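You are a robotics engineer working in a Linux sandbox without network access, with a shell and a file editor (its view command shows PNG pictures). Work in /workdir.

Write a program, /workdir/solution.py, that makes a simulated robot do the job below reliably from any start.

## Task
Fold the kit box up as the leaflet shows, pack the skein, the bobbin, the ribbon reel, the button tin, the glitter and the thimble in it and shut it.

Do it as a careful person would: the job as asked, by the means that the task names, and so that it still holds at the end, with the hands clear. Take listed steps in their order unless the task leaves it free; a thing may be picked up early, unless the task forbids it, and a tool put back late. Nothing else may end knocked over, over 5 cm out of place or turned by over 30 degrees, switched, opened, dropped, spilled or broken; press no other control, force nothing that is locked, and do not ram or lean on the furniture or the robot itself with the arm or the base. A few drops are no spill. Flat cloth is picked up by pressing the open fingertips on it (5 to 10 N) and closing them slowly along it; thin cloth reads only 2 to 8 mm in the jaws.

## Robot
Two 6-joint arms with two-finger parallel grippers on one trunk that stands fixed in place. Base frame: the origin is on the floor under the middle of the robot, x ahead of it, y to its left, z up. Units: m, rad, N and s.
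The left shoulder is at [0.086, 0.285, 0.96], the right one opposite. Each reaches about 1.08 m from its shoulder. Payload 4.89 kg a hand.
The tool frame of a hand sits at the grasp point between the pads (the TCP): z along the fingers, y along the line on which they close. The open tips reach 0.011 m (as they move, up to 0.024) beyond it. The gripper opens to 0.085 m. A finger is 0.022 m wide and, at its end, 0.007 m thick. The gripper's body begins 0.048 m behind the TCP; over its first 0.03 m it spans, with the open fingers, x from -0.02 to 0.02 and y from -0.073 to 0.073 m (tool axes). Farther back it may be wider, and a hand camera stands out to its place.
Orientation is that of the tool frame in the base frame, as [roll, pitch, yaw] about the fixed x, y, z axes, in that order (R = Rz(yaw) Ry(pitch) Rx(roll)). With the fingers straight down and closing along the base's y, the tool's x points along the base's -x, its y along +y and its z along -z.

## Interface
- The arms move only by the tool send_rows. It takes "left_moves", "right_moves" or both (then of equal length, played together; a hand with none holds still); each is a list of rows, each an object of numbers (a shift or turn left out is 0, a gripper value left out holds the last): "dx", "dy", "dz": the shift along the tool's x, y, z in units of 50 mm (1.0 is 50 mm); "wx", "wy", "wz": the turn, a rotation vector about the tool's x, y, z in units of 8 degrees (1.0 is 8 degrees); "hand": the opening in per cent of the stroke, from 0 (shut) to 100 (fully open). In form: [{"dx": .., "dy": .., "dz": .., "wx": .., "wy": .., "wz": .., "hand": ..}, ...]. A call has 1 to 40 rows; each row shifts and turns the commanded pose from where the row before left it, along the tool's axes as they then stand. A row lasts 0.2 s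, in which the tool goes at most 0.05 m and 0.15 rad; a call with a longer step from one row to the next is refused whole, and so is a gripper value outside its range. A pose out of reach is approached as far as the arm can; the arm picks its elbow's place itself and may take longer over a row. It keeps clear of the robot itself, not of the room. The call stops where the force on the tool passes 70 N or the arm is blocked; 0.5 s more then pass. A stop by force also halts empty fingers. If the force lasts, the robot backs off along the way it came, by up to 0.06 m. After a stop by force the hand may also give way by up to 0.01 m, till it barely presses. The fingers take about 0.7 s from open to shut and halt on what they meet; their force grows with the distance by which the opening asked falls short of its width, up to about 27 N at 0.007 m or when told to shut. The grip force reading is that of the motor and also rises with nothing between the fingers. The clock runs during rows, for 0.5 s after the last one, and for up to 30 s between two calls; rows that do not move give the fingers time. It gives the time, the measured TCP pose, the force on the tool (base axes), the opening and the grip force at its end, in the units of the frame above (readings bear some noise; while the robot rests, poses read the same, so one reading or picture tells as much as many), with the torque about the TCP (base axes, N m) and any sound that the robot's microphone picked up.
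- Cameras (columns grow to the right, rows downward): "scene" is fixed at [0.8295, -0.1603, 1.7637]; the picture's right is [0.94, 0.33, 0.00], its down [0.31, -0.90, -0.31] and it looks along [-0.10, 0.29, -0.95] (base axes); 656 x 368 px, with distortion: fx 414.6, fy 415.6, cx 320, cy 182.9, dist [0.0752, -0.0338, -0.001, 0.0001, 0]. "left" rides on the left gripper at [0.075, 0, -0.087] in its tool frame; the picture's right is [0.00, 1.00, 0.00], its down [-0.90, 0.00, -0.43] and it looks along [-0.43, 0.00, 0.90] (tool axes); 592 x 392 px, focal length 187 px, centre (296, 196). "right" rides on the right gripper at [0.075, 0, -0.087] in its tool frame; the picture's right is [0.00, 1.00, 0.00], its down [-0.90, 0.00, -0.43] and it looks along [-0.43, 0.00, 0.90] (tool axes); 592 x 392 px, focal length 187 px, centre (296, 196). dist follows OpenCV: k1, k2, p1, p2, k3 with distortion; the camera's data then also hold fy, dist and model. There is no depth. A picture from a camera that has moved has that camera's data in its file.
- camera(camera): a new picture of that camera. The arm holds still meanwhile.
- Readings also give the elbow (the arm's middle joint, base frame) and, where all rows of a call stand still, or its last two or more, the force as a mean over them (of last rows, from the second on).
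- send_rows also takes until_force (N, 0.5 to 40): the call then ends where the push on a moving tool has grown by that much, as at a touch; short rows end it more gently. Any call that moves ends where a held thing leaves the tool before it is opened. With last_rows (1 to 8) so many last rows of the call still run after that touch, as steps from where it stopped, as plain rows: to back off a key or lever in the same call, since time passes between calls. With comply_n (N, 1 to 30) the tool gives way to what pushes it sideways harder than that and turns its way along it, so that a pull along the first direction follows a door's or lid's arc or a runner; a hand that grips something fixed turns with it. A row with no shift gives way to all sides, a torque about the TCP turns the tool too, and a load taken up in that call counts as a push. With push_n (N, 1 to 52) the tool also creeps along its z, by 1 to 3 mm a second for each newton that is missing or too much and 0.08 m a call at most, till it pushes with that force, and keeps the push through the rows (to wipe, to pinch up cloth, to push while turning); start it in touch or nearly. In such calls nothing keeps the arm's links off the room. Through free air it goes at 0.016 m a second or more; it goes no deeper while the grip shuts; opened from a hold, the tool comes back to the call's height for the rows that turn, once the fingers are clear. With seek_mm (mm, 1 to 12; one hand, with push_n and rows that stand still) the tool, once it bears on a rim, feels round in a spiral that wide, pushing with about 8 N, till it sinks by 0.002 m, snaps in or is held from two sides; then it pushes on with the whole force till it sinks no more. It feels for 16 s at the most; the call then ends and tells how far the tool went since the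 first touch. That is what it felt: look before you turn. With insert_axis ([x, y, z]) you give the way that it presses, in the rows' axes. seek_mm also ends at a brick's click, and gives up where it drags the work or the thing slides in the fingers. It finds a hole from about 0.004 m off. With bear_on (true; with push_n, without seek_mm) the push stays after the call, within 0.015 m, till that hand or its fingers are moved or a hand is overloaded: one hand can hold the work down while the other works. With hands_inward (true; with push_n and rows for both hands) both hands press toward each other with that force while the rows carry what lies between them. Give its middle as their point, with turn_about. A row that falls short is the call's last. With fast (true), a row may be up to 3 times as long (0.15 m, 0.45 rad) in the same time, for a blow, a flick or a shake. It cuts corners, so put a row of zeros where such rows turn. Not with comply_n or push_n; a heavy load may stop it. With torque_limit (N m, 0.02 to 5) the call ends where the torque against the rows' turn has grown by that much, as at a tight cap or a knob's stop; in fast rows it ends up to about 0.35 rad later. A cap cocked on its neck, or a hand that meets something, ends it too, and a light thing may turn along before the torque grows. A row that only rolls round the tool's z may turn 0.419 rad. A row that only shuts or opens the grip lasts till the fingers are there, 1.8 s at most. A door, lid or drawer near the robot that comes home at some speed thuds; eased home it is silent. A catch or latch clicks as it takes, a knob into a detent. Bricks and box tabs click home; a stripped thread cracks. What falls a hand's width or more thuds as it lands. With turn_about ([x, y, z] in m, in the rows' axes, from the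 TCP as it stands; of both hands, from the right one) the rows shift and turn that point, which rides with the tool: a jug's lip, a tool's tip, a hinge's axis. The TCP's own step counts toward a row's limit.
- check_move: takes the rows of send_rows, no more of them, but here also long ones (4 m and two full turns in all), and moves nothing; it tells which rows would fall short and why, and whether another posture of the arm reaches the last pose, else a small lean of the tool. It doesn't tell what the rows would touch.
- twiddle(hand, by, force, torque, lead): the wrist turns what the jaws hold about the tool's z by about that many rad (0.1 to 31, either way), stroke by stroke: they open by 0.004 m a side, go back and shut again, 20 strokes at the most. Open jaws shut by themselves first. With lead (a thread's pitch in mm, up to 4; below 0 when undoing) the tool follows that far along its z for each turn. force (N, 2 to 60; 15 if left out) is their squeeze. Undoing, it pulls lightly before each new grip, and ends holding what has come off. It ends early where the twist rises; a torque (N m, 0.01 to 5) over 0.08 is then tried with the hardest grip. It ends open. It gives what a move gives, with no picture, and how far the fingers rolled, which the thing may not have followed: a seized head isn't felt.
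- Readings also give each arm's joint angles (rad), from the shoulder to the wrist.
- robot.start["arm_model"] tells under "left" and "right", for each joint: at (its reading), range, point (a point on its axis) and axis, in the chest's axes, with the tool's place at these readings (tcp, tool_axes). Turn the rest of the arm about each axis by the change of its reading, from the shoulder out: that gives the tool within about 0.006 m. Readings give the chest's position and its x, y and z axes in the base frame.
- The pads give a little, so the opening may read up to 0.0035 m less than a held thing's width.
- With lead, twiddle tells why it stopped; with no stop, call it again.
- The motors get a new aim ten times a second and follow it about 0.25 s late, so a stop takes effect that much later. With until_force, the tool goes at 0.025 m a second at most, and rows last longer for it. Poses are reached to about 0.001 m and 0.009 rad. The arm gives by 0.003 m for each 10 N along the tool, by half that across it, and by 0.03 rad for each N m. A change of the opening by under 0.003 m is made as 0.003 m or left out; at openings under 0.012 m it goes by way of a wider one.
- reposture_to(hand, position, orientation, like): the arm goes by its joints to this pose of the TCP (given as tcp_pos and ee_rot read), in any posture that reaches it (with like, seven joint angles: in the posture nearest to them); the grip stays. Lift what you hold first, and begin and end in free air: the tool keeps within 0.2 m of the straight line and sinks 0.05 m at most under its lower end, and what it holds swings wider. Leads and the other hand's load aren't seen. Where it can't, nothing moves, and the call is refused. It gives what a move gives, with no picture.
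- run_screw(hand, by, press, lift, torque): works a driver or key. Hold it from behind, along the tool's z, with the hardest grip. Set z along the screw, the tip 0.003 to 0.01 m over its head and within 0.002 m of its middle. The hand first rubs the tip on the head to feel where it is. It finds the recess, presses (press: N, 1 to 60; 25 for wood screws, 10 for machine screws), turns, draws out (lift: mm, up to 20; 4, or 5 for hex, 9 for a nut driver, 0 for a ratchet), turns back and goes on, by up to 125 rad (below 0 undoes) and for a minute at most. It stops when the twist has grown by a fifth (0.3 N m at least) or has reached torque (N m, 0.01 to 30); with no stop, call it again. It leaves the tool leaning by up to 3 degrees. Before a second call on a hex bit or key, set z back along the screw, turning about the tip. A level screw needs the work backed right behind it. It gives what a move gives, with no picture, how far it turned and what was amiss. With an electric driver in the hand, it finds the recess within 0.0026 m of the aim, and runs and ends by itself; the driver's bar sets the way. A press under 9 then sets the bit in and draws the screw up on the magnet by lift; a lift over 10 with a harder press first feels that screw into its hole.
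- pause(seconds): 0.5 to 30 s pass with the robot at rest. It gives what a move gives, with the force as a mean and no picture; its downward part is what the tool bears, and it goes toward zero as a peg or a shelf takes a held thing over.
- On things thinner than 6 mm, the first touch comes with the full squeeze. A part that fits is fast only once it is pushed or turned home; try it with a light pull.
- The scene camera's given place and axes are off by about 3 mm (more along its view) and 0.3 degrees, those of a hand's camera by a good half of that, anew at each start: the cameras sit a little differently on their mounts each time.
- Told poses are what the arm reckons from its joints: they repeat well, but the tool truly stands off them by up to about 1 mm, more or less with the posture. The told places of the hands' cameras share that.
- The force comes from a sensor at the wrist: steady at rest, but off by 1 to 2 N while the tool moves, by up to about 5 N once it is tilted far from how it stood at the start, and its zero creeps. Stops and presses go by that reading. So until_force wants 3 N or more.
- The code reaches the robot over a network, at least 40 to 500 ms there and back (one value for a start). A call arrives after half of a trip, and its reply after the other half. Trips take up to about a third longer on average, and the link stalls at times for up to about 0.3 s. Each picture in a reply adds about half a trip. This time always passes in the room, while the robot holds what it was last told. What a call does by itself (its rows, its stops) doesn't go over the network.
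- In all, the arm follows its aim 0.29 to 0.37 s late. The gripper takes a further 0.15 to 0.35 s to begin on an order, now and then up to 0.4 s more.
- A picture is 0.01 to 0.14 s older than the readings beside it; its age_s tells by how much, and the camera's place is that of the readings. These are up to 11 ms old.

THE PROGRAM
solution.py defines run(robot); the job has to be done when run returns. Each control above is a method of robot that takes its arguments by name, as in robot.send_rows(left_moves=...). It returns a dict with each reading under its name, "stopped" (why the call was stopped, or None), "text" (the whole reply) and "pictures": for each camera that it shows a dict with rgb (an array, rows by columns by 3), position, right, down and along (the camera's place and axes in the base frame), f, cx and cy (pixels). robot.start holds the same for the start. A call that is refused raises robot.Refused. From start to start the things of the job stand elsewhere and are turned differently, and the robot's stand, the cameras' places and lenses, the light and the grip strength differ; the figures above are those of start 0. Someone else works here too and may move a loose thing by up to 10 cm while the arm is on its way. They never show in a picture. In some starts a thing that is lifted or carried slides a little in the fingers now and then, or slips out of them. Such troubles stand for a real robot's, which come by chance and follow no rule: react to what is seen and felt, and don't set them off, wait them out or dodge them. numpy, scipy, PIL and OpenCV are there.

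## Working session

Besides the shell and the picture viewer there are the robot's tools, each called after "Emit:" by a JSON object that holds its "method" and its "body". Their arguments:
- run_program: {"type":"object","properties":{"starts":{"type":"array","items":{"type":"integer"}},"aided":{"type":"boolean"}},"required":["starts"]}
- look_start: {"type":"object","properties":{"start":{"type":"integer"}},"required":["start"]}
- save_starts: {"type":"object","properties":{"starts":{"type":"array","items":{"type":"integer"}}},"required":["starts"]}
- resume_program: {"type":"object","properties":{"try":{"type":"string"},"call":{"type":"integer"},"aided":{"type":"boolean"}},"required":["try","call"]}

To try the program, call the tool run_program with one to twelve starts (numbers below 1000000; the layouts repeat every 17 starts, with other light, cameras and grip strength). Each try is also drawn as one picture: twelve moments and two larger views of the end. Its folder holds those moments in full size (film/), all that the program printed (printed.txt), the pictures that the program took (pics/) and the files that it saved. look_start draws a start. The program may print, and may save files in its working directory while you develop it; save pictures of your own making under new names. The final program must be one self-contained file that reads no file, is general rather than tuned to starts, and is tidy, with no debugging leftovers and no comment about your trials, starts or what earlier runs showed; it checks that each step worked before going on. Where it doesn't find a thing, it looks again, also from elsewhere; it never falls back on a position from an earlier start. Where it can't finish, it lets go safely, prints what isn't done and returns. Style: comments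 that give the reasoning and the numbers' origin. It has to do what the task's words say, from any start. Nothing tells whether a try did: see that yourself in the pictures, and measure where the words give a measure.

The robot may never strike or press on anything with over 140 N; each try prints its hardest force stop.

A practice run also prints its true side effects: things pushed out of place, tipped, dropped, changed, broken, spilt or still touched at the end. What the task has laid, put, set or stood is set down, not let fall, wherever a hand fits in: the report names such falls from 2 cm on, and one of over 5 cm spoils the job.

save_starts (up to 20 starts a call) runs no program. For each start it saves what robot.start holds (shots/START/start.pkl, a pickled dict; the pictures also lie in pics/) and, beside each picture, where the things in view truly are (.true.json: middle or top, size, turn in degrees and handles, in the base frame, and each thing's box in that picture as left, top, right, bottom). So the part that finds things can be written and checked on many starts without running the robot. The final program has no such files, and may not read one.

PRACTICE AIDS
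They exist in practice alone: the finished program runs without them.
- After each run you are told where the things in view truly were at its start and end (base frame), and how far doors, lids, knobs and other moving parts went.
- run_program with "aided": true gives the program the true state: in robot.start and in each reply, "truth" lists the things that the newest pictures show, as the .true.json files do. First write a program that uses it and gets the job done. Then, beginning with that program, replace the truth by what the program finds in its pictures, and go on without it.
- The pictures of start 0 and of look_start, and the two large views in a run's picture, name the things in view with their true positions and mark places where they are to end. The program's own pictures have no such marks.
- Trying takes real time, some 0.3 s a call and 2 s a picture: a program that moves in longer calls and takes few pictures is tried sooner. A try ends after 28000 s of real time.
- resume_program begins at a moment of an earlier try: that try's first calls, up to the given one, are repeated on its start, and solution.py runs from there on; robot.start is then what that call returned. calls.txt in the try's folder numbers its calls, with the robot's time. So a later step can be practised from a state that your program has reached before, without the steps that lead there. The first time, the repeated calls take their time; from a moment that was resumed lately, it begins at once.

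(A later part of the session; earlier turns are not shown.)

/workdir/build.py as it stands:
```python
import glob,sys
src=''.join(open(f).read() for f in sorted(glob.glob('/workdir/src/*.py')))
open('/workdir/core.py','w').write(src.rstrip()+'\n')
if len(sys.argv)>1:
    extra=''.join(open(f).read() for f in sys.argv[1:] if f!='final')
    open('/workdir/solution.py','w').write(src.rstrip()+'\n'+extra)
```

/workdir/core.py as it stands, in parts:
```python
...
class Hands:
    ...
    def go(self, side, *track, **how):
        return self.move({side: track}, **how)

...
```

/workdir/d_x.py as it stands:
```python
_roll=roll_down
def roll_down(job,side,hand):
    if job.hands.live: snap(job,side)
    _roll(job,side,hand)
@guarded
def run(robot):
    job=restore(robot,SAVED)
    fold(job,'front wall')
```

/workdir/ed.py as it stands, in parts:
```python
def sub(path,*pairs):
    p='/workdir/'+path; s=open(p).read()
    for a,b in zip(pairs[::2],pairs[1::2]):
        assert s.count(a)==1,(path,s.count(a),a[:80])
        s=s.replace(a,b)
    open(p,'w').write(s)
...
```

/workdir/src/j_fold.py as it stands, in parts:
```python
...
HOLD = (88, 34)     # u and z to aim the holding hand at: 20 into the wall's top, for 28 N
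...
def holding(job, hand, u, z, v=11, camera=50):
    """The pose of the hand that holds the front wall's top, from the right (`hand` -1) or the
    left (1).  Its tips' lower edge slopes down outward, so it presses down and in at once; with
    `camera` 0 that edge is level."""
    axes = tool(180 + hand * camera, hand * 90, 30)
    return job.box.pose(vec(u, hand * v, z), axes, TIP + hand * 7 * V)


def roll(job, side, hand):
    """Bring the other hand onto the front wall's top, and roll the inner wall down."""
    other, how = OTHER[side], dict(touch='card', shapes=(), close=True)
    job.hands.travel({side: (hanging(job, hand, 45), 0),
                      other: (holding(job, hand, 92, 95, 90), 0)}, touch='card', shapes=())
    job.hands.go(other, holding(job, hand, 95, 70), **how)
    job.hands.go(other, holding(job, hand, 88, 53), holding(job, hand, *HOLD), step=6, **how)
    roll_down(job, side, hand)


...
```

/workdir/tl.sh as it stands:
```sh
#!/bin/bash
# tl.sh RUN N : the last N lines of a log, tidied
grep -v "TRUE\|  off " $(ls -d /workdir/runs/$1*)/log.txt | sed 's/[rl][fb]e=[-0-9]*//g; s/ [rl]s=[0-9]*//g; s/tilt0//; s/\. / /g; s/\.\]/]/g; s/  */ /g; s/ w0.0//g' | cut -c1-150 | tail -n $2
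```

Emit:
{"method": "resume_program", "body": {"try": "060_start17", "call": 131, "aided": true}}

```text
start 17: the program ran to its end; ended at 362 s after 39 calls; force stops 0; side effects: none; picture: runs/069_start17/film.png
truly, at the start (base frame, m): kit box middle [0.626, 0.231, 0.741], turned 103.0 degrees; skein middle [1.079, 0.239, 0.756], turned -86.0 degrees; kit box inside top [0.625, 0.231, 0.743], turned 103.0 degrees; bobbin middle [0.88, 0.362, 0.753], turned 143.0 degrees; ribbon reel middle [1.035, 0.065, 0.749], turned 67.0 degrees; button tin middle [0.951, 0.15, 0.75], turned -91.0 degrees; glitter middle [0.825, 0.07, 0.752], turned -24.0 degrees; thimble middle [1.004, 0.141, 0.751], turned 42.0 degrees; kit box right back ear middle [0.491, 0.32, 0.741], turned to 0.0 degrees (shut 90.0, open 0.0); kit box right side middle [0.6, 0.345, 0.741], turned to 0.0 degrees (shut 90.0, open 0.0); kit box back wall middle [0.517, 0.206, 0.741], turned to -0.0 degrees (shut 90.0, open 0.0); leaflet middle [0.735, 0.502, 0.873], turned 2.0 degrees; kit box right lid wing middle [0.385, 0.285, 0.741], turned to 0.0 degrees (shut 90.0, open 0.0); kit box right front ear middle [0.71, 0.371, 0.741], turned to -0.0 degrees (shut 90.0, open 0.0); kit box lid middle [0.413, 0.182, 0.741], turned to 0.0 degrees (shut 90.0, open 0.0); kit box left back ear middle [0.544, 0.092, 0.741], turned to 0.0 degrees (shut 90.0, open 0.0)
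truly, at the end (base frame, m): kit box middle [0.59, 0.106, 0.741], turned 86.0 degrees; skein middle [1.079, 0.239, 0.756], turned -86.0 degrees; kit box inside top [0.588, 0.106, 0.743], turned 86.0 degrees; bobbin middle [0.88, 0.362, 0.753], turned 143.0 degrees; ribbon reel middle [1.035, 0.065, 0.749], turned 67.0 degrees; button tin middle [0.951, 0.15, 0.75], turned -91.0 degrees; glitter middle [0.825, 0.07, 0.752], turned -24.0 degrees; thimble middle [1.004, 0.141, 0.751], turned 42.0 degrees; kit box left back ear middle [0.504, 0.049, 0.767], turned to 92.9 degrees (shut 90.0, open 0.0); kit box left side middle [0.583, 0.015, 0.767], turned to 90.0 degrees (shut 90.0, open 0.0); kit box left front ear middle [0.668, 0.038, 0.767], turned to 89.6 degrees (shut 90.0, open 0.0); kit box wall top middle [0.673, 0.1, 0.792], turned to 93.1 degrees (shut 90.0, open 0.0); kit box right back ear middle [0.513, 0.175, 0.767], turned to 92.5 degrees (shut 90.0, open 0.0); kit box inner wall middle [0.669, 0.1, 0.767], turned to 86.1 degrees (shut 90.0, open 0.0); kit box right side middle [0.597, 0.197, 0.767], turned to 90.0 degrees (shut 90.0, open 0.0); kit box front wall middle [0.676, 0.099, 0.767], turned to 89.5 degrees (shut 90.0, open 0.0)
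truly, parts that move: kit box right back ear turns from 90 (shut) to 0 (open) degrees: 0 at the start, 0 to 92.9 on the way, 92.5 at the end; kit box right side turns from 90 (shut) to 0 (open) degrees: 0 at the start, 0 to 90 on the way, 90 at the end; kit box back wall turns from 90 (shut) to 0 (open) degrees: -0 at the start, -0.1 to -0 on the way, 0 at the end; kit box right lid wing turns from 90 (shut) to 0 (open) degrees: 0 at the start, 0 to 0 on the way, 0 at the end; kit box right front ear turns from 90 (shut) to 0 (open) degrees: -0 at the start, -0 to 92.1 on the way, 90.1 at the end; kit box lid turns from 90 (shut) to 0 (open) degrees: 0 at the start, 0 to 0.6 on the way, 0.6 at the end; kit box left back ear turns from 90 (shut) to 0 (open) degrees: 0 at the start, 0 to 93.2 on the way, 92.9 at the end; kit box left front ear turns from 90 (shut) to 0 (open) degrees: 91.6 at the start, 89.4 to 92.1 on the way, 89.6 at the end
```

```bash
cd /workdir && ./tl.sh 069 18
```

```text
154 t337 R[ 95.6 -87.2 97.8] F[-0 -0 0] 
155 t338 l[51 1.3 28.1] F[-0 -1 4] R[98.7 -7.5 72 ] F[ 0 0 -0] 
156 t340 R[95.1 -8.2 54 ] F[ 0 -1 34] 
157 pic left true@[ 1.6 -0.8] 0.1 tilt3 fw=88 wt=95 iw=36
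158 t342 L[52.6 -3.2 11.3] F[-1 1 4] r[94.9 -8.2 54 ] F[-0 -1 34] 
159 t345 L[66.5 -5.4 13.4] F[-24 1 0] R[95.4 -9.2 54.9] F[20 1 30] 
160 t346 L[69.3 -5.6 14.7] F[-27 1 0] R[95.5 -9.3 55.2] F[26 1 30] 
161 t348 L[72 -5.6 15.4] F[-28 -0 1] R[95.1 -9.4 55.4] F[31 2 30] 
162 t349 L[74.1 -5.7 15.5] F[-31 1 2] R[94.8 -9.5 55.6] F[36 2 28] 
163 t350 L[76.5 -5.9 16.1] F[-32 -0 1] R[93.6 -9.6 55.9] F[37 2 29] 
164 t351 L[77.9 -6.3 15.9] F[-40 -0 4] R[ 92 -10.4 55.7] F[36 -1 30] ['heard: click, click']
165 t353 L[77.3 -5 8.9] F[1 1 4] R[ 91.7 -10.7 55.8] F[ 3 -6 35] 
166 t356 l[77.3 -5 8.8] F[1 1 4] R[87.3 -8.7 54.2] F[ 5 -7 30] 
167 t359 L[-0.1 -5.1 78.6] F[ 1 0 -0] R[87.9 -8.6 54.4] F[-1 -9 32] 
168 t361 R[ 89.7 -85.4 113.2] F[ 0 0 -0] 
169 pic left true@[7.6 5.2] -3.9 fw=90 wt=93 iw=86
170 pic right true@[7.6 5.2] -3.9 fw=90 wt=93 iw=86
 locate 2 True ['273/345', '0/0'] est@[591.5 108 739.9] -4.0 fw=91 wt=90 iw=90 | true@[-1.4 -2.1] 0.0 fw=90 wt=93 iw=86
```

```bash
cd /workdir && export OMP_NUM_THREADS=1 OPENBLAS_NUM_THREADS=1 && cat > e.py <<'EOF'
from ed import *
sub('src/j_fold.py','''    job.hands.go(other, holding(job, hand, 88, 53), holding(job, hand, *HOLD), step=6, **how)
    roll_down''','''    job.hands.go(other, holding(job, hand, 92, 53), holding(job, hand, *HOLD), step=6, **how)
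    roll_down''')
EOF
python e.py; python build.py d_log.py d_state.py d_x.py
```

```text
(no output)
```

Emit:
{"method": "resume_program", "body": {"try": "060_start17", "call": 131, "aided": true}}

```text
start 17: the program ran to its end; ended at 359 s after 36 calls; force stops 0; side effects: none; picture: runs/070_start17/film.png
truly, at the start (base frame, m): kit box middle [0.626, 0.231, 0.741], turned 103.0 degrees; skein middle [1.079, 0.239, 0.756], turned -86.0 degrees; kit box inside top [0.625, 0.231, 0.743], turned 103.0 degrees; bobbin middle [0.88, 0.362, 0.753], turned 143.0 degrees; ribbon reel middle [1.035, 0.065, 0.749], turned 67.0 degrees; button tin middle [0.951, 0.15, 0.75], turned -91.0 degrees; glitter middle [0.825, 0.07, 0.752], turned -24.0 degrees; thimble middle [1.004, 0.141, 0.751], turned 42.0 degrees; kit box right back ear middle [0.491, 0.32, 0.741], turned to 0.0 degrees (shut 90.0, open 0.0); kit box right side middle [0.6, 0.345, 0.741], turned to 0.0 degrees (shut 90.0, open 0.0); kit box back wall middle [0.517, 0.206, 0.741], turned to -0.0 degrees (shut 90.0, open 0.0); leaflet middle [0.735, 0.502, 0.873], turned 2.0 degrees; kit box right lid wing middle [0.385, 0.285, 0.741], turned to 0.0 degrees (shut 90.0, open 0.0); kit box right front ear middle [0.71, 0.371, 0.741], turned to -0.0 degrees (shut 90.0, open 0.0); kit box lid middle [0.413, 0.182, 0.741], turned to 0.0 degrees (shut 90.0, open 0.0); kit box left back ear middle [0.544, 0.092, 0.741], turned to 0.0 degrees (shut 90.0, open 0.0)
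truly, at the end (base frame, m): kit box middle [0.581, 0.1, 0.741], turned 88.0 degrees; skein middle [1.079, 0.239, 0.756], turned -86.0 degrees; kit box inside top [0.579, 0.1, 0.743], turned 88.0 degrees; bobbin middle [0.88, 0.362, 0.753], turned 143.0 degrees; ribbon reel middle [1.035, 0.065, 0.749], turned 67.0 degrees; button tin middle [0.951, 0.15, 0.75], turned -91.0 degrees; glitter middle [0.825, 0.07, 0.752], turned -24.0 degrees; thimble middle [1.004, 0.141, 0.751], turned 42.0 degrees; kit box wall top middle [0.665, 0.098, 0.792], turned to 92.2 degrees (shut 90.0, open 0.0); kit box left front ear middle [0.663, 0.035, 0.767], turned to 89.6 degrees (shut 90.0, open 0.0); kit box left side middle [0.578, 0.009, 0.767], turned to 90.0 degrees (shut 90.0, open 0.0); kit box inner wall middle [0.661, 0.098, 0.767], turned to 87.0 degrees (shut 90.0, open 0.0); kit box left back ear middle [0.497, 0.039, 0.767], turned to 92.9 degrees (shut 90.0, open 0.0); kit box right side middle [0.584, 0.191, 0.767], turned to 90.0 degrees (shut 90.0, open 0.0); kit box right back ear middle [0.501, 0.165, 0.767], turned to 92.5 degrees (shut 90.0, open 0.0); kit box front wall middle [0.668, 0.097, 0.767], turned to 89.5 degrees (shut 90.0, open 0.0)
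truly, parts that move: kit box right back ear turns from 90 (shut) to 0 (open) degrees: 0 at the start, 0 to 92.9 on the way, 92.5 at the end; kit box right side turns from 90 (shut) to 0 (open) degrees: 0 at the start, 0 to 90 on the way, 90 at the end; kit box back wall turns from 90 (shut) to 0 (open) degrees: -0 at the start, -0.1 to -0 on the way, -0.1 at the end; kit box right lid wing turns from 90 (shut) to 0 (open) degrees: 0 at the start, 0 to 0 on the way, 0 at the end; kit box right front ear turns from 90 (shut) to 0 (open) degrees: -0 at the start, -0 to 91.6 on the way, 89.6 at the end; kit box lid turns from 90 (shut) to 0 (open) degrees: 0 at the start, 0 to 0.6 on the way, 0.6 at the end; kit box left back ear turns from 90 (shut) to 0 (open) degrees: 0 at the start, 0 to 93.2 on the way, 92.9 at the end; kit box left front ear turns from 90 (shut) to 0 (open) degrees: 91.6 at the start, 89.4 to 91.7 on the way, 89.6 at the end
```

```bash
cd /workdir && ./tl.sh 070 15
```

```text
154 t337 l[50.1 0.6 28 ] F[-0 0 4] R[ 95.4 -86.6 97.2] F[-0 0 0] 
155 t339 l[50.2 0.6 27.9] F[-0 1 4] R[99.4 -8.9 72.7] F[ 0 -0 -0] 
156 t341 l[49.9 0.7 28.1] F[0 1 3] R[95.9 -8.9 51.8] F[ 2 1 28] 
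157 pic left true@[-0.4 -1 ] 0.1 fw=88 wt=96 iw=37
158 t343 L[52.1 -3.5 10.3] F[-2 1 4] r[95.6 -8.9 51.7] F[ 1 0 28] 
159 t346 L[67.4 -5.7 13.8] F[-22 2 2] R[ 96.7 -10.4 52.4] F[26 -0 25] 
160 t347 L[71.3 -6.3 15.3] F[-21 1 2] R[ 96.3 -10.7 52.6] F[30 1 25] 
161 t348 L[71.9 -6.1 14.7] F[-27 2 0] R[ 95.3 -10.8 52.6] F[32 0 24] ['heard: click, click']
162 t350 L[72 -6.1 8.7] F[-13 -0 7] R[ 95.2 -10.8 52.4] F[16 -2 27] 
163 t352 l[72.1 -6.1 8.3] F[-11 -0 6] R[89.5 -6.1 55 ] F[14 4 28] 
164 t355 L[-0.3 -4.6 79 ] F[1 0 0] R[89.2 -6.1 54.5] F[ 4 2 31] 
165 t358 R[ 90.4 -85.7 114 ] F[ 0 0 -0] 
166 pic left true@[-1.4 -1 ] -1.9 fw=90 wt=92 iw=87
167 pic right true@[-1.4 -1 ] -1.9 fw=90 wt=92 iw=87
 locate 2 True ['262/329', '0/0'] est@[582.2 102.2 739.9] -1.6 fw=90 wt=90 iw=90 | true@[-1.1 -2.2] -0.4 fw=90 wt=92 iw=87
```

```bash
cd /workdir && export OMP_NUM_THREADS=1 OPENBLAS_NUM_THREADS=1 && cat d_run.py && python build.py d_log.py d_run.py
```

```text
_steps=steps
def steps():
    for purpose,step,args in _steps():
        def wrapped(job,*a,step=step,purpose=purpose):
            JOB[0]=job
            try: step(job,*a)
            except Exception:
                log(traceback.format_exc()); raise
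            mark(purpose)
        yield purpose,wrapped,args
_find=find
def find(job,name):
    _find(job,name); t=job.room.things[name]; s=''
    if name in LAST: s=' err %.0f'%norm(t.frame[:2,3]-1000*vec(*LAST[name]['centre'][:2]))
    log('    found',name,t.frame[:2,3],'tip',t.tip,'yaw %.0f'%azimuth(t.frame[:3,0]),'inbox',carry(invert(job.box.frame),t.frame[:3,3])[:2],s)
_near=match_near
def match_near(room,thing,pictures):
    m=_near(room,thing,pictures)
    if m.views>0.5: log('      near',thing.name,thing.tip,'%.2f/%.1f'%m[1:],len(pictures))
    return m
run=guarded(run)
```

Emit:
{"method": "run_program", "body": {"starts": [34,35,36,39,41,42,43,46,47,48,49,50], "aided": true}}

```text
start 34: the program ran to its end; ended at 836 s after 376 calls; force stops 0; side effects: none; picture: runs/071_start34/film.png
truly, at the start (base frame, m): kit box middle [0.626, 0.231, 0.741], turned 103.0 degrees; skein middle [1.079, 0.239, 0.756], turned -86.0 degrees; kit box inside top [0.625, 0.231, 0.743], turned 103.0 degrees; bobbin middle [0.88, 0.362, 0.753], turned 143.0 degrees; ribbon reel middle [1.035, 0.065, 0.749], turned 67.0 degrees; button tin middle [0.951, 0.15, 0.75], turned -91.0 degrees; glitter middle [0.825, 0.07, 0.752], turned -24.0 degrees; thimble middle [1.004, 0.141, 0.751], turned 42.0 degrees; kit box right back ear middle [0.491, 0.32, 0.741], turned to 0.0 degrees (shut 90.0, open 0.0); kit box right side middle [0.6, 0.345, 0.741], turned to 0.0 degrees (shut 90.0, open 0.0); kit box right lid wing middle [0.385, 0.285, 0.741], turned to 0.0 degrees (shut 90.0, open 0.0); leaflet middle [0.735, 0.502, 0.873], turned 2.0 degrees; kit box back wall middle [0.517, 0.206, 0.741], turned to -0.0 degrees (shut 90.0, open 0.0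); kit box left back ear middle [0.544, 0.092, 0.741], turned to 0.0 degrees (shut 90.0, open 0.0); kit box right front ear middle [0.71, 0.371, 0.741], turned to -0.0 degrees (shut 90.0, open 0.0); kit box left lid wing middle [0.433, 0.077, 0.741], turned to 0.0 degrees (shut 90.0, open 0.0)
truly, at the end (base frame, m): kit box middle [0.588, 0.096, 0.741], turned 89.0 degrees; skein middle [0.613, 0.131, 0.759], turned -90.0 degrees; kit box inside top [0.586, 0.097, 0.743], turned 89.0 degrees; bobbin middle [0.569, 0.134, 0.756], turned 59.0 degrees; ribbon reel middle [0.58, 0.044, 0.752], turned 21.0 degrees; button tin middle [0.651, 0.274, 0.75], turned -90.0 degrees; glitter middle [0.825, 0.07, 0.752], turned -24.0 degrees; thimble middle [1.004, 0.141, 0.751], turned 42.0 degrees; kit box right side middle [0.589, 0.188, 0.767], turned to 90.0 degrees (shut 90.0, open 0.0); kit box wall top middle [0.671, 0.095, 0.792], turned to 92.7 degrees (shut 90.0, open 0.0); kit box right back ear middle [0.507, 0.161, 0.767], turned to 92.2 degrees (shut 90.0, open 0.0); leaflet middle [0.735, 0.502, 0.873], turned 2.0 degrees; kit box inner wall middle [0.667, 0.095, 0.767], turned to 86.4 degrees (shut 90.0, open 0.0); kit box front wall middle [0.674, 0.095, 0.767], turned to 89.5 degrees (shut 90.0, open 0.0); kit box right lid wing middle [0.403, 0.186, 0.836], turned to 93.1 degrees (shut 90.0, open 0.0); kit box back wall middle [0.48, 0.099, 0.756], turned to 35.5 degrees (shut 90.0, open 0.0)
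truly, parts that move: kit box right back ear turns from 90 (shut) to 0 (open) degrees: 0 at the start, -75.6 to 160.9 on the way, 92.2 at the end; kit box right side turns from 90 (shut) to 0 (open) degrees: 0 at the start, 0 to 160.1 on the way, 90 at the end; kit box right lid wing turns from 90 (shut) to 0 (open) degrees: 0 at the start, 0 to 159.8 on the way, 93.1 at the end; kit box back wall turns from 90 (shut) to 0 (open) degrees: -0 at the start, -0.1 to 35.5 on the way, 35.5 at the end; kit box left back ear turns from 90 (shut) to 0 (open) degrees: 0 at the start, -73.2 to 162.4 on the way, 93.2 at the end; kit box right front ear turns from 90 (shut) to 0 (open) degrees: -0 at the start, -75.6 to 159.9 on the way, 89.6 at the end; kit box left lid wing turns from 90 (shut) to 0 (open) degrees: 0 at the start, -0.1 to 157.7 on the way, 89.7 at the end; kit box lid turns from 90 (shut) to 0 (open) degrees: 0 at the start, -0.7 to 1.7 on the way, -0.6 at the end
The bobbin gave trouble: the left jaws hold nothing
Stopped: maximum recursion depth exceeded.
Not done: pack the button tin, pack the glitter, pack the thimble, count the contents, shut the lid.

start 35: the program ran to its end; ended at 889 s after 419 calls; force stops 0; side effects: none; picture: runs/071_start35/film.png
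truly, at the start (base frame, m): kit box middle [0.568, 0.358, 0.741], turned 86.0 degrees; skein middle [0.978, 0.419, 0.756], turned -134.0 degrees; kit box inside top [0.566, 0.359, 0.743], turned 86.0 degrees; bobbin middle [1.035, 0.231, 0.753], turned 42.0 degrees; ribbon reel middle [0.863, 0.223, 0.749], turned 67.0 degrees; button tin middle [0.846, 0.441, 0.75], turned -95.0 degrees; glitter middle [0.884, 0.356, 0.752], turned 25.0 degrees; thimble middle [0.828, 0.34, 0.751], turned -145.0 degrees; kit box right back ear middle [0.463, 0.482, 0.741], turned to 0.0 degrees (shut 90.0, open 0.0); kit box right lid wing middle [0.352, 0.479, 0.741], turned to 0.0 degrees (shut 90.0, open 0.0); kit box right side middle [0.575, 0.475, 0.741], turned to 0.0 degrees (shut 90.0, open 0.0); kit box back wall middle [0.456, 0.365, 0.741], turned to -0.0 degrees (shut 90.0, open 0.0); kit box lid middle [0.349, 0.372, 0.741], turned to 0.0 degrees (shut 90.0, open 0.0); kit box right front ear middle [0.687, 0.468, 0.741], turned to -0.0 degrees (shut 90.0, open 0.0); leaflet middle [0.673, 0.725, 0.873], turned 2.0 degrees; kit box lid flap middle [0.247, 0.378, 0.741], turned to 0.0 degrees (shut 90.0, open 0.0)
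truly, at the end (base frame, m): kit box inside top [0.495, 0.302, 0.743], turned 131.0 degrees; kit box wall top middle [0.559, 0.358, 0.792], turned to 92.4 degrees (shut 90.0, open 0.0); kit box lid middle [0.491, 0.299, 0.791], turned to 93.1 degrees (shut 90.0, open 0.0); kit box inner wall middle [0.556, 0.356, 0.767], turned to 86.8 degrees (shut 90.0, open 0.0); kit box front wall middle [0.561, 0.36, 0.767], turned to 89.5 degrees (shut 90.0, open 0.0); kit box right side middle [0.436, 0.372, 0.767], turned to 89.6 degrees (shut 90.0, open 0.0); kit box left lid wing middle [0.55, 0.235, 0.771], turned to 90.1 degrees (shut 90.0, open 0.0); kit box left side middle [0.556, 0.234, 0.767], turned to 90.0 degrees (shut 90.0, open 0.0); kit box back wall middle [0.43, 0.246, 0.767], turned to 87.7 degrees (shut 90.0, open 0.0); leaflet middle [0.673, 0.725, 0.873], turned 2.0 degrees
truly, parts that move: kit box right back ear turns from 90 (shut) to 0 (open) degrees: 0 at the start, -75.9 to 159.4 on the way, 90.5 at the end; kit box right lid wing turns from 90 (shut) to 0 (open) degrees: 0 at the start, 0 to 158.9 on the way, 92.5 at the end; kit box right side turns from 90 (shut) to 0 (open) degrees: 0 at the start, 0 to 160.2 on the way, 89.6 at the end; kit box back wall turns from 90 (shut) to 0 (open) degrees: -0 at the start, -0.2 to 90.5 on the way, 87.7 at the end; kit box lid turns from 90 (shut) to 0 (open) degrees: 0 at the start, -0.5 to 93.1 on the way, 93.1 at the end; kit box right front ear turns from 90 (shut) to 0 (open) degrees: -0 at the start, -76 to 160 on the way, 89.6 at the end; kit box lid flap turns from 90 (shut) to 0 (open) degrees: 0 at the start, 0 to 121.6 on the way, 86.6 at the end; kit box left back ear turns from 90 (shut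) to 0 (open) degrees: 0 at the start, -74.6 to 160.7 on the way, 90.4 at the end
The skein gave trouble: stopped in row 1 (left hand): the held thing left the tool
The box is folded, packed and shut.

start 36: the program ran to its end; ended at 277 s after 142 calls; force stops 0; side effects: none; picture: runs/071_start36/film.png
truly, at the start (base frame, m): kit box middle [0.621, 0.356, 0.741], turned 99.0 degrees; skein middle [0.895, 0.447, 0.756], turned 60.0 degrees; kit box inside top [0.62, 0.356, 0.743], turned 99.0 degrees; bobbin middle [0.984, 0.354, 0.753], turned -179.0 degrees; ribbon reel middle [1.022, 0.235, 0.749], turned 56.0 degrees; button tin middle [0.899, 0.318, 0.75], turned 69.0 degrees; glitter middle [0.912, 0.226, 0.752], turned -30.0 degrees; thimble middle [0.857, 0.191, 0.751], turned -17.0 degrees; leaflet middle [0.616, 0.684, 0.873], turned 0.0 degrees; kit box right side middle [0.603, 0.472, 0.741], turned to 0.0 degrees (shut 90.0, open 0.0); kit box right back ear middle [0.493, 0.454, 0.741], turned to 0.0 degrees (shut 90.0, open 0.0); kit box right front ear middle [0.714, 0.49, 0.741], turned to -0.0 degrees (shut 90.0, open 0.0); kit box right lid wing middle [0.385, 0.427, 0.741], turned to 0.0 degrees (shut 90.0, open 0.0); kit box back wall middle [0.51, 0.339, 0.741], turned to -0.0 degrees (shut 90.0, open 0.0); kit box front wall middle [0.732, 0.374, 0.741], turned to -0.0 degrees (shut 90.0, open 0.0); kit box lid middle [0.405, 0.322, 0.741], turned to 0.0 degrees (shut 90.0, open 0.0)
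truly, at the end (base frame, m): kit box middle [0.625, 0.359, 0.741], turned 99.0 degrees; skein middle [0.895, 0.447, 0.756], turned 60.0 degrees; kit box inside top [0.624, 0.359, 0.743], turned 99.0 degrees; bobbin middle [0.984, 0.354, 0.753], turned -179.0 degrees; ribbon reel middle [1.022, 0.235, 0.749], turned 56.0 degrees; button tin middle [0.899, 0.318, 0.75], turned 69.0 degrees; glitter middle [0.912, 0.226, 0.752], turned -30.0 degrees; thimble middle [0.857, 0.191, 0.751], turned -17.0 degrees; kit box left side middle [0.639, 0.268, 0.767], turned to 88.6 degrees (shut 90.0, open 0.0); kit box right back ear middle [0.534, 0.409, 0.768], turned to 92.1 degrees (shut 90.0, open 0.0); kit box left front ear middle [0.715, 0.31, 0.768], turned to 93.6 degrees (shut 90.0, open 0.0); kit box left back ear middle [0.554, 0.284, 0.768], turned to 91.4 degrees (shut 90.0, open 0.0); kit box back wall middle [0.514, 0.342, 0.741], turned to -0.0 degrees (shut 90.0, open 0.0); kit box right side middle [0.611, 0.45, 0.767], turned to 88.7 degrees (shut 90.0, open 0.0); kit box right front ear middle [0.697, 0.434, 0.768], turned to 91.8 degrees (shut 90.0, open 0.0); kit box right lid wing middle [0.389, 0.431, 0.742], turned to 0.0 degrees (shut 90.0, open 0.0)
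truly, parts that move: kit box right side turns from 90 (shut) to 0 (open) degrees: 0 at the start, 0 to 159.6 on the way, 88.7 at the end; kit box right back ear turns from 90 (shut) to 0 (open) degrees: 0 at the start, -74.2 to 161.1 on the way, 92.1 at the end; kit box right front ear turns from 90 (shut) to 0 (open) degrees: -0 at the start, -74.2 to 160 on the way, 91.8 at the end; kit box right lid wing turns from 90 (shut) to 0 (open) degrees: 0 at the start, 0 to 0 on the way, 0 at the end; kit box back wall turns from 90 (shut) to 0 (open) degrees: -0 at the start, -0 to 0.2 on the way, -0 at the end; kit box front wall turns from 90 (shut) to 0 (open) degrees: -0 at the start, -0 to -0 on the way, 0 at the end; kit box lid turns from 90 (shut) to 0 (open) degrees: 0 at the start, -0.1 to 0 on the way, -0 at the end; kit box left back ear turns from 90 (shut) to 0 (open) degrees: 0 at the start, -72.4 to 159.7 on the way, 91.4 at the end
The front wall gave trouble: the arms have no way to do it
The front wall is 79 degrees short
The front wall gave trouble: the arms have no way to do it
The front wall is 79 degrees short
The front wall gave trouble: the arms have no way to do it
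The front wall is 79 degrees short
The front wall gave trouble: the arms have no way to do it
The front wall is 79 degrees short
The front wall gave trouble: the arms have no way to do it
The front wall is 79 degrees short
Stopped: the front wall could not be folded.
Not done: fold the front wall, make room for the right wing, fold the right wing, fold the left wing, fold the flap, fold the back wall, pack the skein, pack the bobbin, pack the ribbon reel, pack the button tin, pack the glitter, pack the thimble, count the contents, shut the lid.

start 39: the program ran to its end; ended at 940 s after 441 calls; force stops 0; side effects: none; picture: runs/071_start39/film.png
truly, at the start (base frame, m): kit box middle [0.651, -0.152, 0.741], turned 53.0 degrees; skein middle [0.952, -0.276, 0.756], turned -167.0 degrees; kit box inside top [0.649, -0.151, 0.743], turned 53.0 degrees; bobbin middle [0.868, -0.49, 0.753], turned 145.0 degrees; ribbon reel middle [0.824, -0.382, 0.749], turned -2.0 degrees; button tin middle [0.912, -0.537, 0.75], turned -153.0 degrees; glitter middle [0.934, -0.405, 0.752], turned -156.0 degrees; thimble middle [0.804, -0.539, 0.751], turned 51.0 degrees; kit box right back ear middle [0.632, 0.009, 0.741], turned to 0.0 degrees (shut 90.0, open 0.0); kit box right lid wing middle [0.537, 0.067, 0.741], turned to 0.0 degrees (shut 90.0, open 0.0); kit box right side middle [0.721, -0.058, 0.741], turned to 0.0 degrees (shut 90.0, open 0.0); kit box back wall middle [0.561, -0.085, 0.741], turned to -0.0 degrees (shut 90.0, open 0.0); leaflet middle [0.895, 0.031, 0.873], turned -51.0 degrees; kit box lid middle [0.476, -0.02, 0.741], turned to 0.0 degrees (shut 90.0, open 0.0); kit box right front ear middle [0.811, -0.126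, 0.741], turned to -0.0 degrees (shut 90.0, open 0.0); kit box lid flap middle [0.394, 0.042, 0.741], turned to 0.0 degrees (shut 90.0, open 0.0)
truly, at the end (base frame, m): kit box inside top [0.624, -0.076, 0.743], turned 60.0 degrees; kit box wall top middle [0.698, -0.118, 0.792], turned to 93.0 degrees (shut 90.0, open 0.0); kit box lid middle [0.619, -0.073, 0.793], turned to 91.9 degrees (shut 90.0, open 0.0); kit box inner wall middle [0.695, -0.116, 0.767], turned to 86.2 degrees (shut 90.0, open 0.0); kit box front wall middle [0.701, -0.12, 0.767], turned to 89.5 degrees (shut 90.0, open 0.0); kit box right lid wing middle [0.665, 0.0, 0.773], turned to 91.8 degrees (shut 90.0, open 0.0); kit box right side middle [0.671, 0.003, 0.767], turned to 90.0 degrees (shut 90.0, open 0.0); kit box left lid wing middle [0.579, -0.15, 0.773], turned to 89.9 degrees (shut 90.0, open 0.0); kit box left side middle [0.58, -0.156, 0.767], turned to 90.0 degrees (shut 90.0, open 0.0); kit box back wall middle [0.549, -0.033, 0.767], turned to 87.7 degrees (shut 90.0, open 0.0); leaflet middle [0.895, 0.031, 0.873], turned -51.0 degrees
truly, parts that move: kit box right back ear turns from 90 (shut) to 0 (open) degrees: 0 at the start, -73 to 162.3 on the way, 91.6 at the end; kit box right lid wing turns from 90 (shut) to 0 (open) degrees: 0 at the start, 0 to 157.7 on the way, 91.8 at the end; kit box right side turns from 90 (shut) to 0 (open) degrees: 0 at the start, 0 to 159.3 on the way, 90 at the end; kit box back wall turns from 90 (shut) to 0 (open) degrees: -0 at the start, -0.1 to 90.6 on the way, 87.7 at the end; kit box lid turns from 90 (shut) to 0 (open) degrees: 0 at the start, -0.4 to 91.9 on the way, 91.9 at the end; kit box right front ear turns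 from 90 (shut) to 0 (open) degrees: -0 at the start, -73.1 to 160.4 on the way, 89.6 at the end; kit box lid flap turns from 90 (shut) to 0 (open) degrees: 0 at the start, -0.1 to 125 on the way, 87.8 at the end; kit box front wall turns from 90 (shut) to 0 (open) degrees: -0 at the start, -0.1 to 90.6 on the way, 89.5 at the end
The right side is 79 degrees short
The skein gave trouble: the right jaws hold nothing
The box is folded, packed and shut.

start 41: the program ran to its end; ended at 782 s after 410 calls; force stops 0; side effects: none; picture: runs/071_start41/film.png
truly, at the start (base frame, m): kit box middle [0.685, -0.116, 0.741], turned 59.0 degrees; skein middle [0.975, -0.299, 0.756], turned -117.0 degrees; kit box inside top [0.683, -0.116, 0.743], turned 59.0 degrees; bobbin middle [0.86, -0.394, 0.753], turned 58.0 degrees; ribbon reel middle [0.866, -0.483, 0.749], turned -41.0 degrees; button tin middle [0.908, -0.24, 0.75], turned 10.0 degrees; glitter middle [0.737, -0.417, 0.752], turned -128.0 degrees; thimble middle [0.852, -0.547, 0.751], turned 102.0 degrees; kit box lid middle [0.496, -0.005, 0.741], turned to 0.0 degrees (shut 90.0, open 0.0); kit box right lid wing middle [0.547, 0.089, 0.741], turned to 0.0 degrees (shut 90.0, open 0.0); kit box back wall middle [0.588, -0.059, 0.741], turned to -0.0 degrees (shut 90.0, open 0.0); kit box right back ear middle [0.648, 0.041, 0.741], turned to 0.0 degrees (shut 90.0, open 0.0); kit box lid flap middle [0.408, 0.047, 0.741], turned to 0.0 degrees (shut 90.0, open 0.0); kit box left lid wing middle [0.439, -0.095, 0.741], turned to 0.0 degrees (shut 90.0, open 0.0); kit box left back ear middle [0.529, -0.16, 0.741], turned to 0.0 degrees (shut 90.0, open 0.0); kit box right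 side middle [0.744, -0.015, 0.741], turned to 0.0 degrees (shut 90.0, open 0.0)
truly, at the end (base frame, m): kit box inside top [0.645, -0.002, 0.743], turned 59.0 degrees; kit box wall top middle [0.718, -0.047, 0.792], turned to 92.8 degrees (shut 90.0, open 0.0); kit box lid middle [0.641, 0.0, 0.791], turned to 93.1 degrees (shut 90.0, open 0.0); kit box inner wall middle [0.715, -0.045, 0.767], turned to 86.4 degrees (shut 90.0, open 0.0); kit box front wall middle [0.721, -0.049, 0.767], turned to 89.5 degrees (shut 90.0, open 0.0); kit box right lid wing middle [0.689, 0.073, 0.771], turned to 89.8 degrees (shut 90.0, open 0.0); kit box right side middle [0.695, 0.075, 0.767], turned to 89.5 degrees (shut 90.0, open 0.0); kit box left lid wing middle [0.599, -0.075, 0.772], turned to 92.7 degrees (shut 90.0, open 0.0); kit box left side middle [0.599, -0.081, 0.767], turned to 89.9 degrees (shut 90.0, open 0.0); kit box back wall middle [0.572, 0.042, 0.767], turned to 87.7 degrees (shut 90.0, open 0.0); leaflet middle [0.92, 0.066, 0.873], turned -43.0 degrees
truly, parts that move: kit box lid turns from 90 (shut) to 0 (open) degrees: 0 at the start, -0.5 to 93.1 on the way, 93.1 at the end; kit box right lid wing turns from 90 (shut) to 0 (open) degrees: 0 at the start, 0 to 156.6 on the way, 89.8 at the end; kit box back wall turns from 90 (shut) to 0 (open) degrees: -0 at the start, -0.1 to 90.5 on the way, 87.7 at the end; kit box right back ear turns from 90 (shut) to 0 (open) degrees: 0 at the start, -75.1 to 161.8 on the way, 90.8 at the end; kit box lid flap turns from 90 (shut) to 0 (open) degrees: 0 at the start, 0 to 121.2 on the way, 86.7 at the end; kit box left lid wing turns from 90 (shut) to 0 (open) degrees: 0 at the start, 0 to 159.8 on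 the way, 92.7 at the end; kit box left back ear turns from 90 (shut) to 0 (open) degrees: 0 at the start, -73.3 to 160.8 on the way, 91 at the end; kit box right side turns from 90 (shut) to 0 (open) degrees: 0 at the start, 0 to 159.9 on the way, 89.5 at the end
The box is folded, packed and shut.

start 42: the program ran to its end; ended at 891 s after 472 calls; force stops 0; side effects: none; picture: runs/071_start42/film.png
truly, at the start (base frame, m): kit box middle [0.616, 0.268, 0.741], turned 91.0 degrees; skein middle [1.084, 0.242, 0.756], turned 80.0 degrees; kit box inside top [0.614, 0.268, 0.743], turned 91.0 degrees; bobbin middle [0.939, 0.374, 0.753], turned 124.0 degrees; ribbon reel middle [0.933, 0.205, 0.749], turned -120.0 degrees; button tin middle [1.009, 0.428, 0.75], turned -68.0 degrees; glitter middle [0.91, 0.278, 0.752], turned -23.0 degrees; thimble middle [0.889, 0.368, 0.751], turned 43.0 degrees; kit box right back ear middle [0.502, 0.382, 0.741], turned to 0.0 degrees (shut 90.0, open 0.0); kit box right side middle [0.613, 0.385, 0.741], turned to 0.0 degrees (shut 90.0, open 0.0); kit box left back ear middle [0.507, 0.149, 0.741], turned to 0.0 degrees (shut 90.0, open 0.0); kit box right lid wing middle [0.391, 0.37, 0.741], turned to 0.0 degrees (shut 90.0, open 0.0); kit box left side middle [0.618, 0.151, 0.741], turned to 0.0 degrees (shut 90.0, open 0.0); leaflet middle [0.755, 0.626, 0.873], turned 9.0 degrees; kit box back wall middle [0.504, 0.266, 0.741], turned to -0.0 degrees (shut 90.0, open 0.0); kit box left lid wing middle [0.396, 0.156, 0.741], turned to 0.0 degrees (shut 90.0, open 0.0)
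truly, at the end (base frame, m): kit box inside top [0.553, 0.252, 0.743], turned 141.0 degrees; kit box wall top middle [0.606, 0.319, 0.792], turned to 91.8 degrees (shut 90.0, open 0.0); kit box lid middle [0.55, 0.248, 0.792], turned to 92.7 degrees (shut 90.0, open 0.0); kit box inner wall middle [0.604, 0.316, 0.767], turned to 87.4 degrees (shut 90.0, open 0.0); kit box front wall middle [0.608, 0.322, 0.767], turned to 89.4 degrees (shut 90.0, open 0.0); kit box right lid wing middle [0.484, 0.305, 0.772], turned to 90.5 degrees (shut 90.0, open 0.0); kit box right side middle [0.482, 0.311, 0.767], turned to 89.5 degrees (shut 90.0, open 0.0); kit box left lid wing middle [0.62, 0.196, 0.772], turned to 88.0 degrees (shut 90.0, open 0.0); kit box left side middle [0.626, 0.197, 0.767], turned to 89.9 degrees (shut 90.0, open 0.0); kit box back wall middle [0.499, 0.185, 0.767], turned to 87.7 degrees (shut 90.0, open 0.0); leaflet middle [0.755, 0.626, 0.873], turned 9.0 degrees
truly, parts that move: kit box right back ear turns from 90 (shut) to 0 (open) degrees: 0 at the start, -76.2 to 160.5 on the way, 90.6 at the end; kit box right side turns from 90 (shut) to 0 (open) degrees: 0 at the start, 0 to 160.2 on the way, 89.5 at the end; kit box left back ear turns from 90 (shut) to 0 (open) degrees: 0 at the start, -72.6 to 161 on the way, 90.6 at the end; kit box right lid wing turns from 90 (shut) to 0 (open) degrees: 0 at the start, 0 to 156.9 on the way, 90.5 at the end; kit box left side turns from 90 (shut) to 0 (open) degrees: 0 at the start, 0 to 159.1 on the way, 89.9 at the end; kit box back wall turns from 90 (shut) to 0 (open) degrees: -0 at the start, -0.1 to 90.5 on the way, 87.7 at the end; kit box left lid wing turns from 90 (shut) to 0 (open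) degrees: 0 at the start, 0 to 152.2 on the way, 88 at the end; kit box front wall turns from 90 (shut) to 0 (open) degrees: -0 at the start, -0 to 90.6 on the way, 89.4 at the end
The right wing is 85 degrees short
The box is folded, packed and shut.

start 43: the program ran to its end; ended at 577 s after 276 calls; force stops 0; side effects: none; picture: runs/071_start43/film.png
truly, at the start (base frame, m): kit box middle [0.608, 0.242, 0.741], turned 91.0 degrees; skein middle [0.902, 0.384, 0.756], turned -80.0 degrees; kit box inside top [0.606, 0.242, 0.743], turned 91.0 degrees; bobbin middle [0.948, 0.273, 0.753], turned -152.0 degrees; ribbon reel middle [0.874, 0.151, 0.749], turned 65.0 degrees; button tin middle [0.948, 0.181, 0.75], turned 18.0 degrees; glitter middle [1.005, 0.353, 0.752], turned 11.0 degrees; thimble middle [1.046, 0.108, 0.751], turned -93.0 degrees; kit box right back ear middle [0.495, 0.358, 0.741], turned to 0.0 degrees (shut 90.0, open 0.0); kit box right lid wing middle [0.384, 0.346, 0.741], turned to 0.0 degrees (shut 90.0, open 0.0); kit box right side middle [0.606, 0.36, 0.741], turned to 0.0 degrees (shut 90.0, open 0.0); kit box back wall middle [0.496, 0.241, 0.741], turned to -0.0 degrees (shut 90.0, open 0.0); kit box lid middle [0.389, 0.24, 0.741], turned to 0.0 degrees (shut 90.0, open 0.0); kit box lid flap middle [0.286, 0.238, 0.741], turned to 0.0 degrees (shut 90.0, open 0.0); kit box right front ear middle [0.719, 0.361, 0.741], turned to -0.0 degrees (shut 90.0, open 0.0); leaflet middle [0.737, 0.572, 0.873], turned 8.0 degrees
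truly, at the end (base frame, m): kit box middle [0.62, 0.226, 0.741], turned 88.0 degrees; skein middle [0.845, 0.347, 0.758], turned -79.0 degrees; kit box inside top [0.618, 0.227, 0.743], turned 88.0 degrees; bobbin middle [0.948, 0.273, 0.753], turned -152.0 degrees; ribbon reel middle [0.874, 0.151, 0.749], turned 65.0 degrees; button tin middle [0.948, 0.181, 0.75], turned 18.0 degrees; glitter middle [1.005, 0.353, 0.752], turned 11.0 degrees; kit box wall top middle [0.703, 0.224, 0.792], turned to 91.9 degrees (shut 90.0, open 0.0); kit box front wall middle [0.706, 0.224, 0.767], turned to 89.5 degrees (shut 90.0, open 0.0); kit box inner wall middle [0.699, 0.224, 0.767], turned to 87.3 degrees (shut 90.0, open 0.0); kit box right side middle [0.622, 0.318, 0.767], turned to 90.0 degrees (shut 90.0, open 0.0); leaflet middle [0.737, 0.572, 0.873], turned 8.0 degrees; kit box left side middle [0.617, 0.135, 0.767], turned to 89.9 degrees (shut 90.0, open 0.0); kit box right back ear middle [0.539, 0.292, 0.767], turned to 92.1 degrees (shut 90.0, open 0.0); kit box left lid wing middle [0.426, 0.145, 0.832], turned to 89.8 degrees (shut 90.0, open 0.0); kit box left back ear middle [0.535, 0.166, 0.767], turned to 91.8 degrees (shut 90.0, open 0.0)
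truly, parts that move: kit box right back ear turns from 90 (shut) to 0 (open) degrees: 0 at the start, -75 to 160.9 on the way, 92.1 at the end; kit box right lid wing turns from 90 (shut) to 0 (open) degrees: 0 at the start, 0 to 159.1 on the way, 92.5 at the end; kit box right side turns from 90 (shut) to 0 (open) degrees: 0 at the start, 0 to 159.9 on the way, 90 at the end; kit box back wall turns from 90 (shut) to 0 (open) degrees: -0 at the start, -0.2 to 33 on the way, 33 at the end; kit box lid turns from 90 (shut) to 0 (open) degrees: 0 at the start, -0.5 to 8.4 on the way, -0.5 at the end; kit box lid flap turns from 90 (shut) to 0 (open) degrees: 0 at the start, 0 to 119.9 on the way, 68.6 at the end; kit box right front ear turns from 90 (shut) to 0 (open) degrees: -0 at the start, -75.1 to 160.1 on the way, 89.6 at the end; kit box left back ear turns from 90 (shut) to 0 (open) degrees: 0 at the start, -73.2 to 160.3 on the way, 91.8 at the end
The skein gave trouble: stopped in row 1 (left hand): the held thing left the tool
Stopped: stopped in row 5 (left hand): the held thing left the tool.
Not done: pack the skein, pack the bobbin, pack the ribbon reel, pack the button tin, pack the glitter, pack the thimble, count the contents, shut the lid.
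Could not set it down: the left jaws hold nothing

start 46: the program ran to its end; ended at 874 s after 430 calls; force stops 1, the hardest at 70 N; side effects: none; picture: runs/071_start46/film.png
truly, at the start (base frame, m): kit box middle [0.639, 0.273, 0.741], turned 97.0 degrees; skein middle [0.944, 0.317, 0.756], turned 153.0 degrees; kit box inside top [0.637, 0.273, 0.743], turned 97.0 degrees; bobbin middle [1.065, 0.251, 0.753], turned -111.0 degrees; ribbon reel middle [1.036, 0.171, 0.749], turned 72.0 degrees; button tin middle [0.778, 0.1, 0.75], turned -179.0 degrees; glitter middle [0.946, 0.144, 0.752], turned -22.0 degrees; thimble middle [0.848, 0.173, 0.751], turned -30.0 degrees; kit box right back ear middle [0.514, 0.376, 0.741], turned to 0.0 degrees (shut 90.0, open 0.0); kit box right lid wing middle [0.405, 0.353, 0.741], turned to 0.0 degrees (shut 90.0, open 0.0); kit box back wall middle [0.527, 0.26, 0.741], turned to -0.0 degrees (shut 90.0, open 0.0); kit box right side middle [0.625, 0.389, 0.741], turned to 0.0 degrees (shut 90.0, open 0.0); kit box lid middle [0.421, 0.247, 0.741], turned to 0.0 degrees (shut 90.0, open 0.0); kit box lid flap middle [0.319, 0.235, 0.741], turned to 0.0 degrees (shut 90.0, open 0.0); kit box left back ear middle [0.542, 0.143, 0.741], turned to 0.0 degrees (shut 90.0, open 0.0); kit box left lid wing middle [0.43, 0.141, 0.741], turned to 0.0 degrees (shut 90.0, open 0.0)
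truly, at the end (base frame, m): kit box inside top [0.556, 0.204, 0.743], turned 131.0 degrees; kit box wall top middle [0.62, 0.261, 0.792], turned to 92.4 degrees (shut 90.0, open 0.0); kit box lid middle [0.552, 0.201, 0.791], turned to 93.0 degrees (shut 90.0, open 0.0); kit box inner wall middle [0.617, 0.258, 0.767], turned to 86.8 degrees (shut 90.0, open 0.0); kit box front wall middle [0.622, 0.263, 0.767], turned to 89.5 degrees (shut 90.0, open 0.0); kit box right lid wing middle [0.497, 0.268, 0.772], turned to 91.5 degrees (shut 90.0, open 0.0); kit box right side middle [0.496, 0.274, 0.767], turned to 89.5 degrees (shut 90.0, open 0.0); kit box left lid wing middle [0.612, 0.137, 0.772], turned to 89.4 degrees (shut 90.0, open 0.0); kit box left side middle [0.618, 0.137, 0.767], turned to 89.9 degrees (shut 90.0, open 0.0); kit box back wall middle [0.491, 0.148, 0.767], turned to 87.7 degrees (shut 90.0, open 0.0); leaflet middle [0.747, 0.59, 0.873], turned 11.0 degrees
truly, parts that move: kit box right back ear turns from 90 (shut) to 0 (open) degrees: 0 at the start, -73.5 to 161.6 on the way, 90.7 at the end; kit box right lid wing turns from 90 (shut) to 0 (open) degrees: 0 at the start, 0 to 157.4 on the way, 91.5 at the end; kit box back wall turns from 90 (shut) to 0 (open) degrees: -0 at the start, -0.1 to 90.5 on the way, 87.7 at the end; kit box right side turns from 90 (shut) to 0 (open) degrees: 0 at the start, 0 to 159.4 on the way, 89.5 at the end; kit box lid turns from 90 (shut) to 0 (open) degrees: 0 at the start, -1.1 to 93 on the way, 93 at the end; kit box lid flap turns from 90 (shut) to 0 (open) degrees: 0 at the start, -0.1 to 120 on the way, 86.7 at the end; kit box left back ear turns from 90 (shut) to 0 (open) degrees: 0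 at the start, -70.9 to 161.5 on the way, 90.8 at the end; kit box left lid wing turns from 90 (shut) to 0 (open) degrees: 0 at the start, -0.1 to 157 on the way, 89.4 at the end
The left wing gave trouble: stopped in row 8 (left hand): the force on the tool passed its limit at 70 N (the readings are from after the stop)
The left wing is 84 degrees short
The box is folded, packed and shut.

start 47: the program ran to its end; ended at 791 s after 421 calls; force stops 0; side effects: none; picture: runs/071_start47/film.png
truly, at the start (base frame, m): kit box middle [0.631, -0.158, 0.741], turned 12.0 degrees; skein middle [1.062, -0.368, 0.756], turned 163.0 degrees; kit box inside top [0.631, -0.157, 0.743], turned 12.0 degrees; bobbin middle [0.964, -0.472, 0.753], turned 48.0 degrees; ribbon reel middle [0.89, -0.294, 0.749], turned -4.0 degrees; button tin middle [0.827, -0.422, 0.75], turned -144.0 degrees; glitter middle [0.931, -0.394, 0.752], turned 66.0 degrees; thimble middle [0.855, -0.537, 0.751], turned 63.0 degrees; kit box left front ear middle [0.54, -0.293, 0.741], turned to -0.0 degrees (shut 90.0, open 0.0); kit box lid middle [0.586, 0.056, 0.741], turned to 0.0 degrees (shut 90.0, open 0.0); kit box left lid wing middle [0.48, 0.037, 0.741], turned to 0.0 degrees (shut 90.0, open 0.0); kit box back wall middle [0.608, -0.049, 0.741], turned to -0.0 degrees (shut 90.0, open 0.0); kit box left back ear middle [0.494, -0.073, 0.741], turned to 0.0 degrees (shut 90.0, open 0.0); kit box lid flap middle [0.564, 0.156, 0.741], turned to 0.0 degrees (shut 90.0, open 0.0); kit box right lid wing middle [0.689, 0.082, 0.741], turned to 0.0 degrees (shut 90.0, open 0.0); kit box inner wall middle [0.667, -0.324, 0.741], turned to -0.0 degrees (shut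 90.0, open 0.0)
truly, at the end (base frame, m): kit box inside top [0.643, -0.001, 0.743], turned 59.0 degrees; kit box wall top middle [0.716, -0.045, 0.792], turned to 92.3 degrees (shut 90.0, open 0.0); kit box lid middle [0.638, 0.002, 0.792], turned to 92.9 degrees (shut 90.0, open 0.0); kit box inner wall middle [0.713, -0.043, 0.767], turned to 86.9 degrees (shut 90.0, open 0.0); kit box front wall middle [0.719, -0.047, 0.767], turned to 89.5 degrees (shut 90.0, open 0.0); kit box right lid wing middle [0.686, 0.075, 0.772], turned to 90.2 degrees (shut 90.0, open 0.0); kit box right side middle [0.692, 0.077, 0.767], turned to 89.5 degrees (shut 90.0, open 0.0); kit box left lid wing middle [0.597, -0.074, 0.772], turned to 93.3 degrees (shut 90.0, open 0.0); kit box left side middle [0.597, -0.08, 0.767], turned to 90.2 degrees (shut 90.0, open 0.0); kit box back wall middle [0.569, 0.043, 0.767], turned to 87.6 degrees (shut 90.0, open 0.0); leaflet middle [0.988, -0.034, 0.873], turned -49.0 degrees
truly, parts that move: kit box left front ear turns from 90 (shut) to 0 (open) degrees: -0 at the start, -70.2 to 161.7 on the way, 89.6 at the end; kit box lid turns from 90 (shut) to 0 (open) degrees: 0 at the start, -0.5 to 92.9 on the way, 92.9 at the end; kit box left lid wing turns from 90 (shut) to 0 (open) degrees: 0 at the start, 0 to 160.9 on the way, 93.3 at the end; kit box back wall turns from 90 (shut) to 0 (open) degrees: -0 at the start, -0.1 to 90.5 on the way, 87.6 at the end; kit box left back ear turns from 90 (shut) to 0 (open) degrees: 0 at the start, -70.1 to 158.4 on the way, 90 at the end; kit box lid flap turns from 90 (shut) to 0 (open) degrees: 0 at the start, 0 to 120.9 on the way, 86.8 at the end; kit box right lid wing turns from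 90 (shut) to 0 (open) degrees: 0 at the start, 0 to 158.1 on the way, 90.2 at the end; kit box inner wall turns from 90 (shut) to 0 (open) degrees: -0 at the start, -0 to 109.9 on the way, 86.9 at the end
The box is folded, packed and shut.

start 48: the program ran to its end; ended at 873 s after 442 calls; force stops 0; side effects: none; picture: runs/071_start48/film.png
truly, at the start (base frame, m): kit box middle [0.65, 0.323, 0.741], turned 85.0 degrees; skein middle [0.996, 0.185, 0.756], turned 154.0 degrees; kit box inside top [0.649, 0.323, 0.743], turned 85.0 degrees; bobbin middle [0.906, 0.214, 0.753], turned 67.0 degrees; ribbon reel middle [0.813, 0.187, 0.749], turned -46.0 degrees; button tin middle [0.955, 0.419, 0.75], turned 135.0 degrees; glitter middle [0.963, 0.277, 0.752], turned -27.0 degrees; thimble middle [0.877, 0.165, 0.751], turned 134.0 degrees; kit box back wall middle [0.538, 0.332, 0.741], turned to -0.0 degrees (shut 90.0, open 0.0); kit box lid middle [0.432, 0.34, 0.741], turned to 0.0 degrees (shut 90.0, open 0.0); kit box right back ear middle [0.548, 0.449, 0.741], turned to 0.0 degrees (shut 90.0, open 0.0); kit box right lid wing middle [0.437, 0.447, 0.741], turned to 0.0 degrees (shut 90.0, open 0.0); kit box left back ear middle [0.53, 0.215, 0.741], turned to 0.0 degrees (shut 90.0, open 0.0); kit box left lid wing middle [0.42, 0.234, 0.741], turned to 0.0 degrees (shut 90.0, open 0.0); kit box right side middle [0.659, 0.44, 0.741], turned to 0.0 degrees (shut 90.0, open 0.0); kit box lid flap middle [0.33, 0.349, 0.741], turned to 0.0 degrees (shut 90.0, open 0.0)
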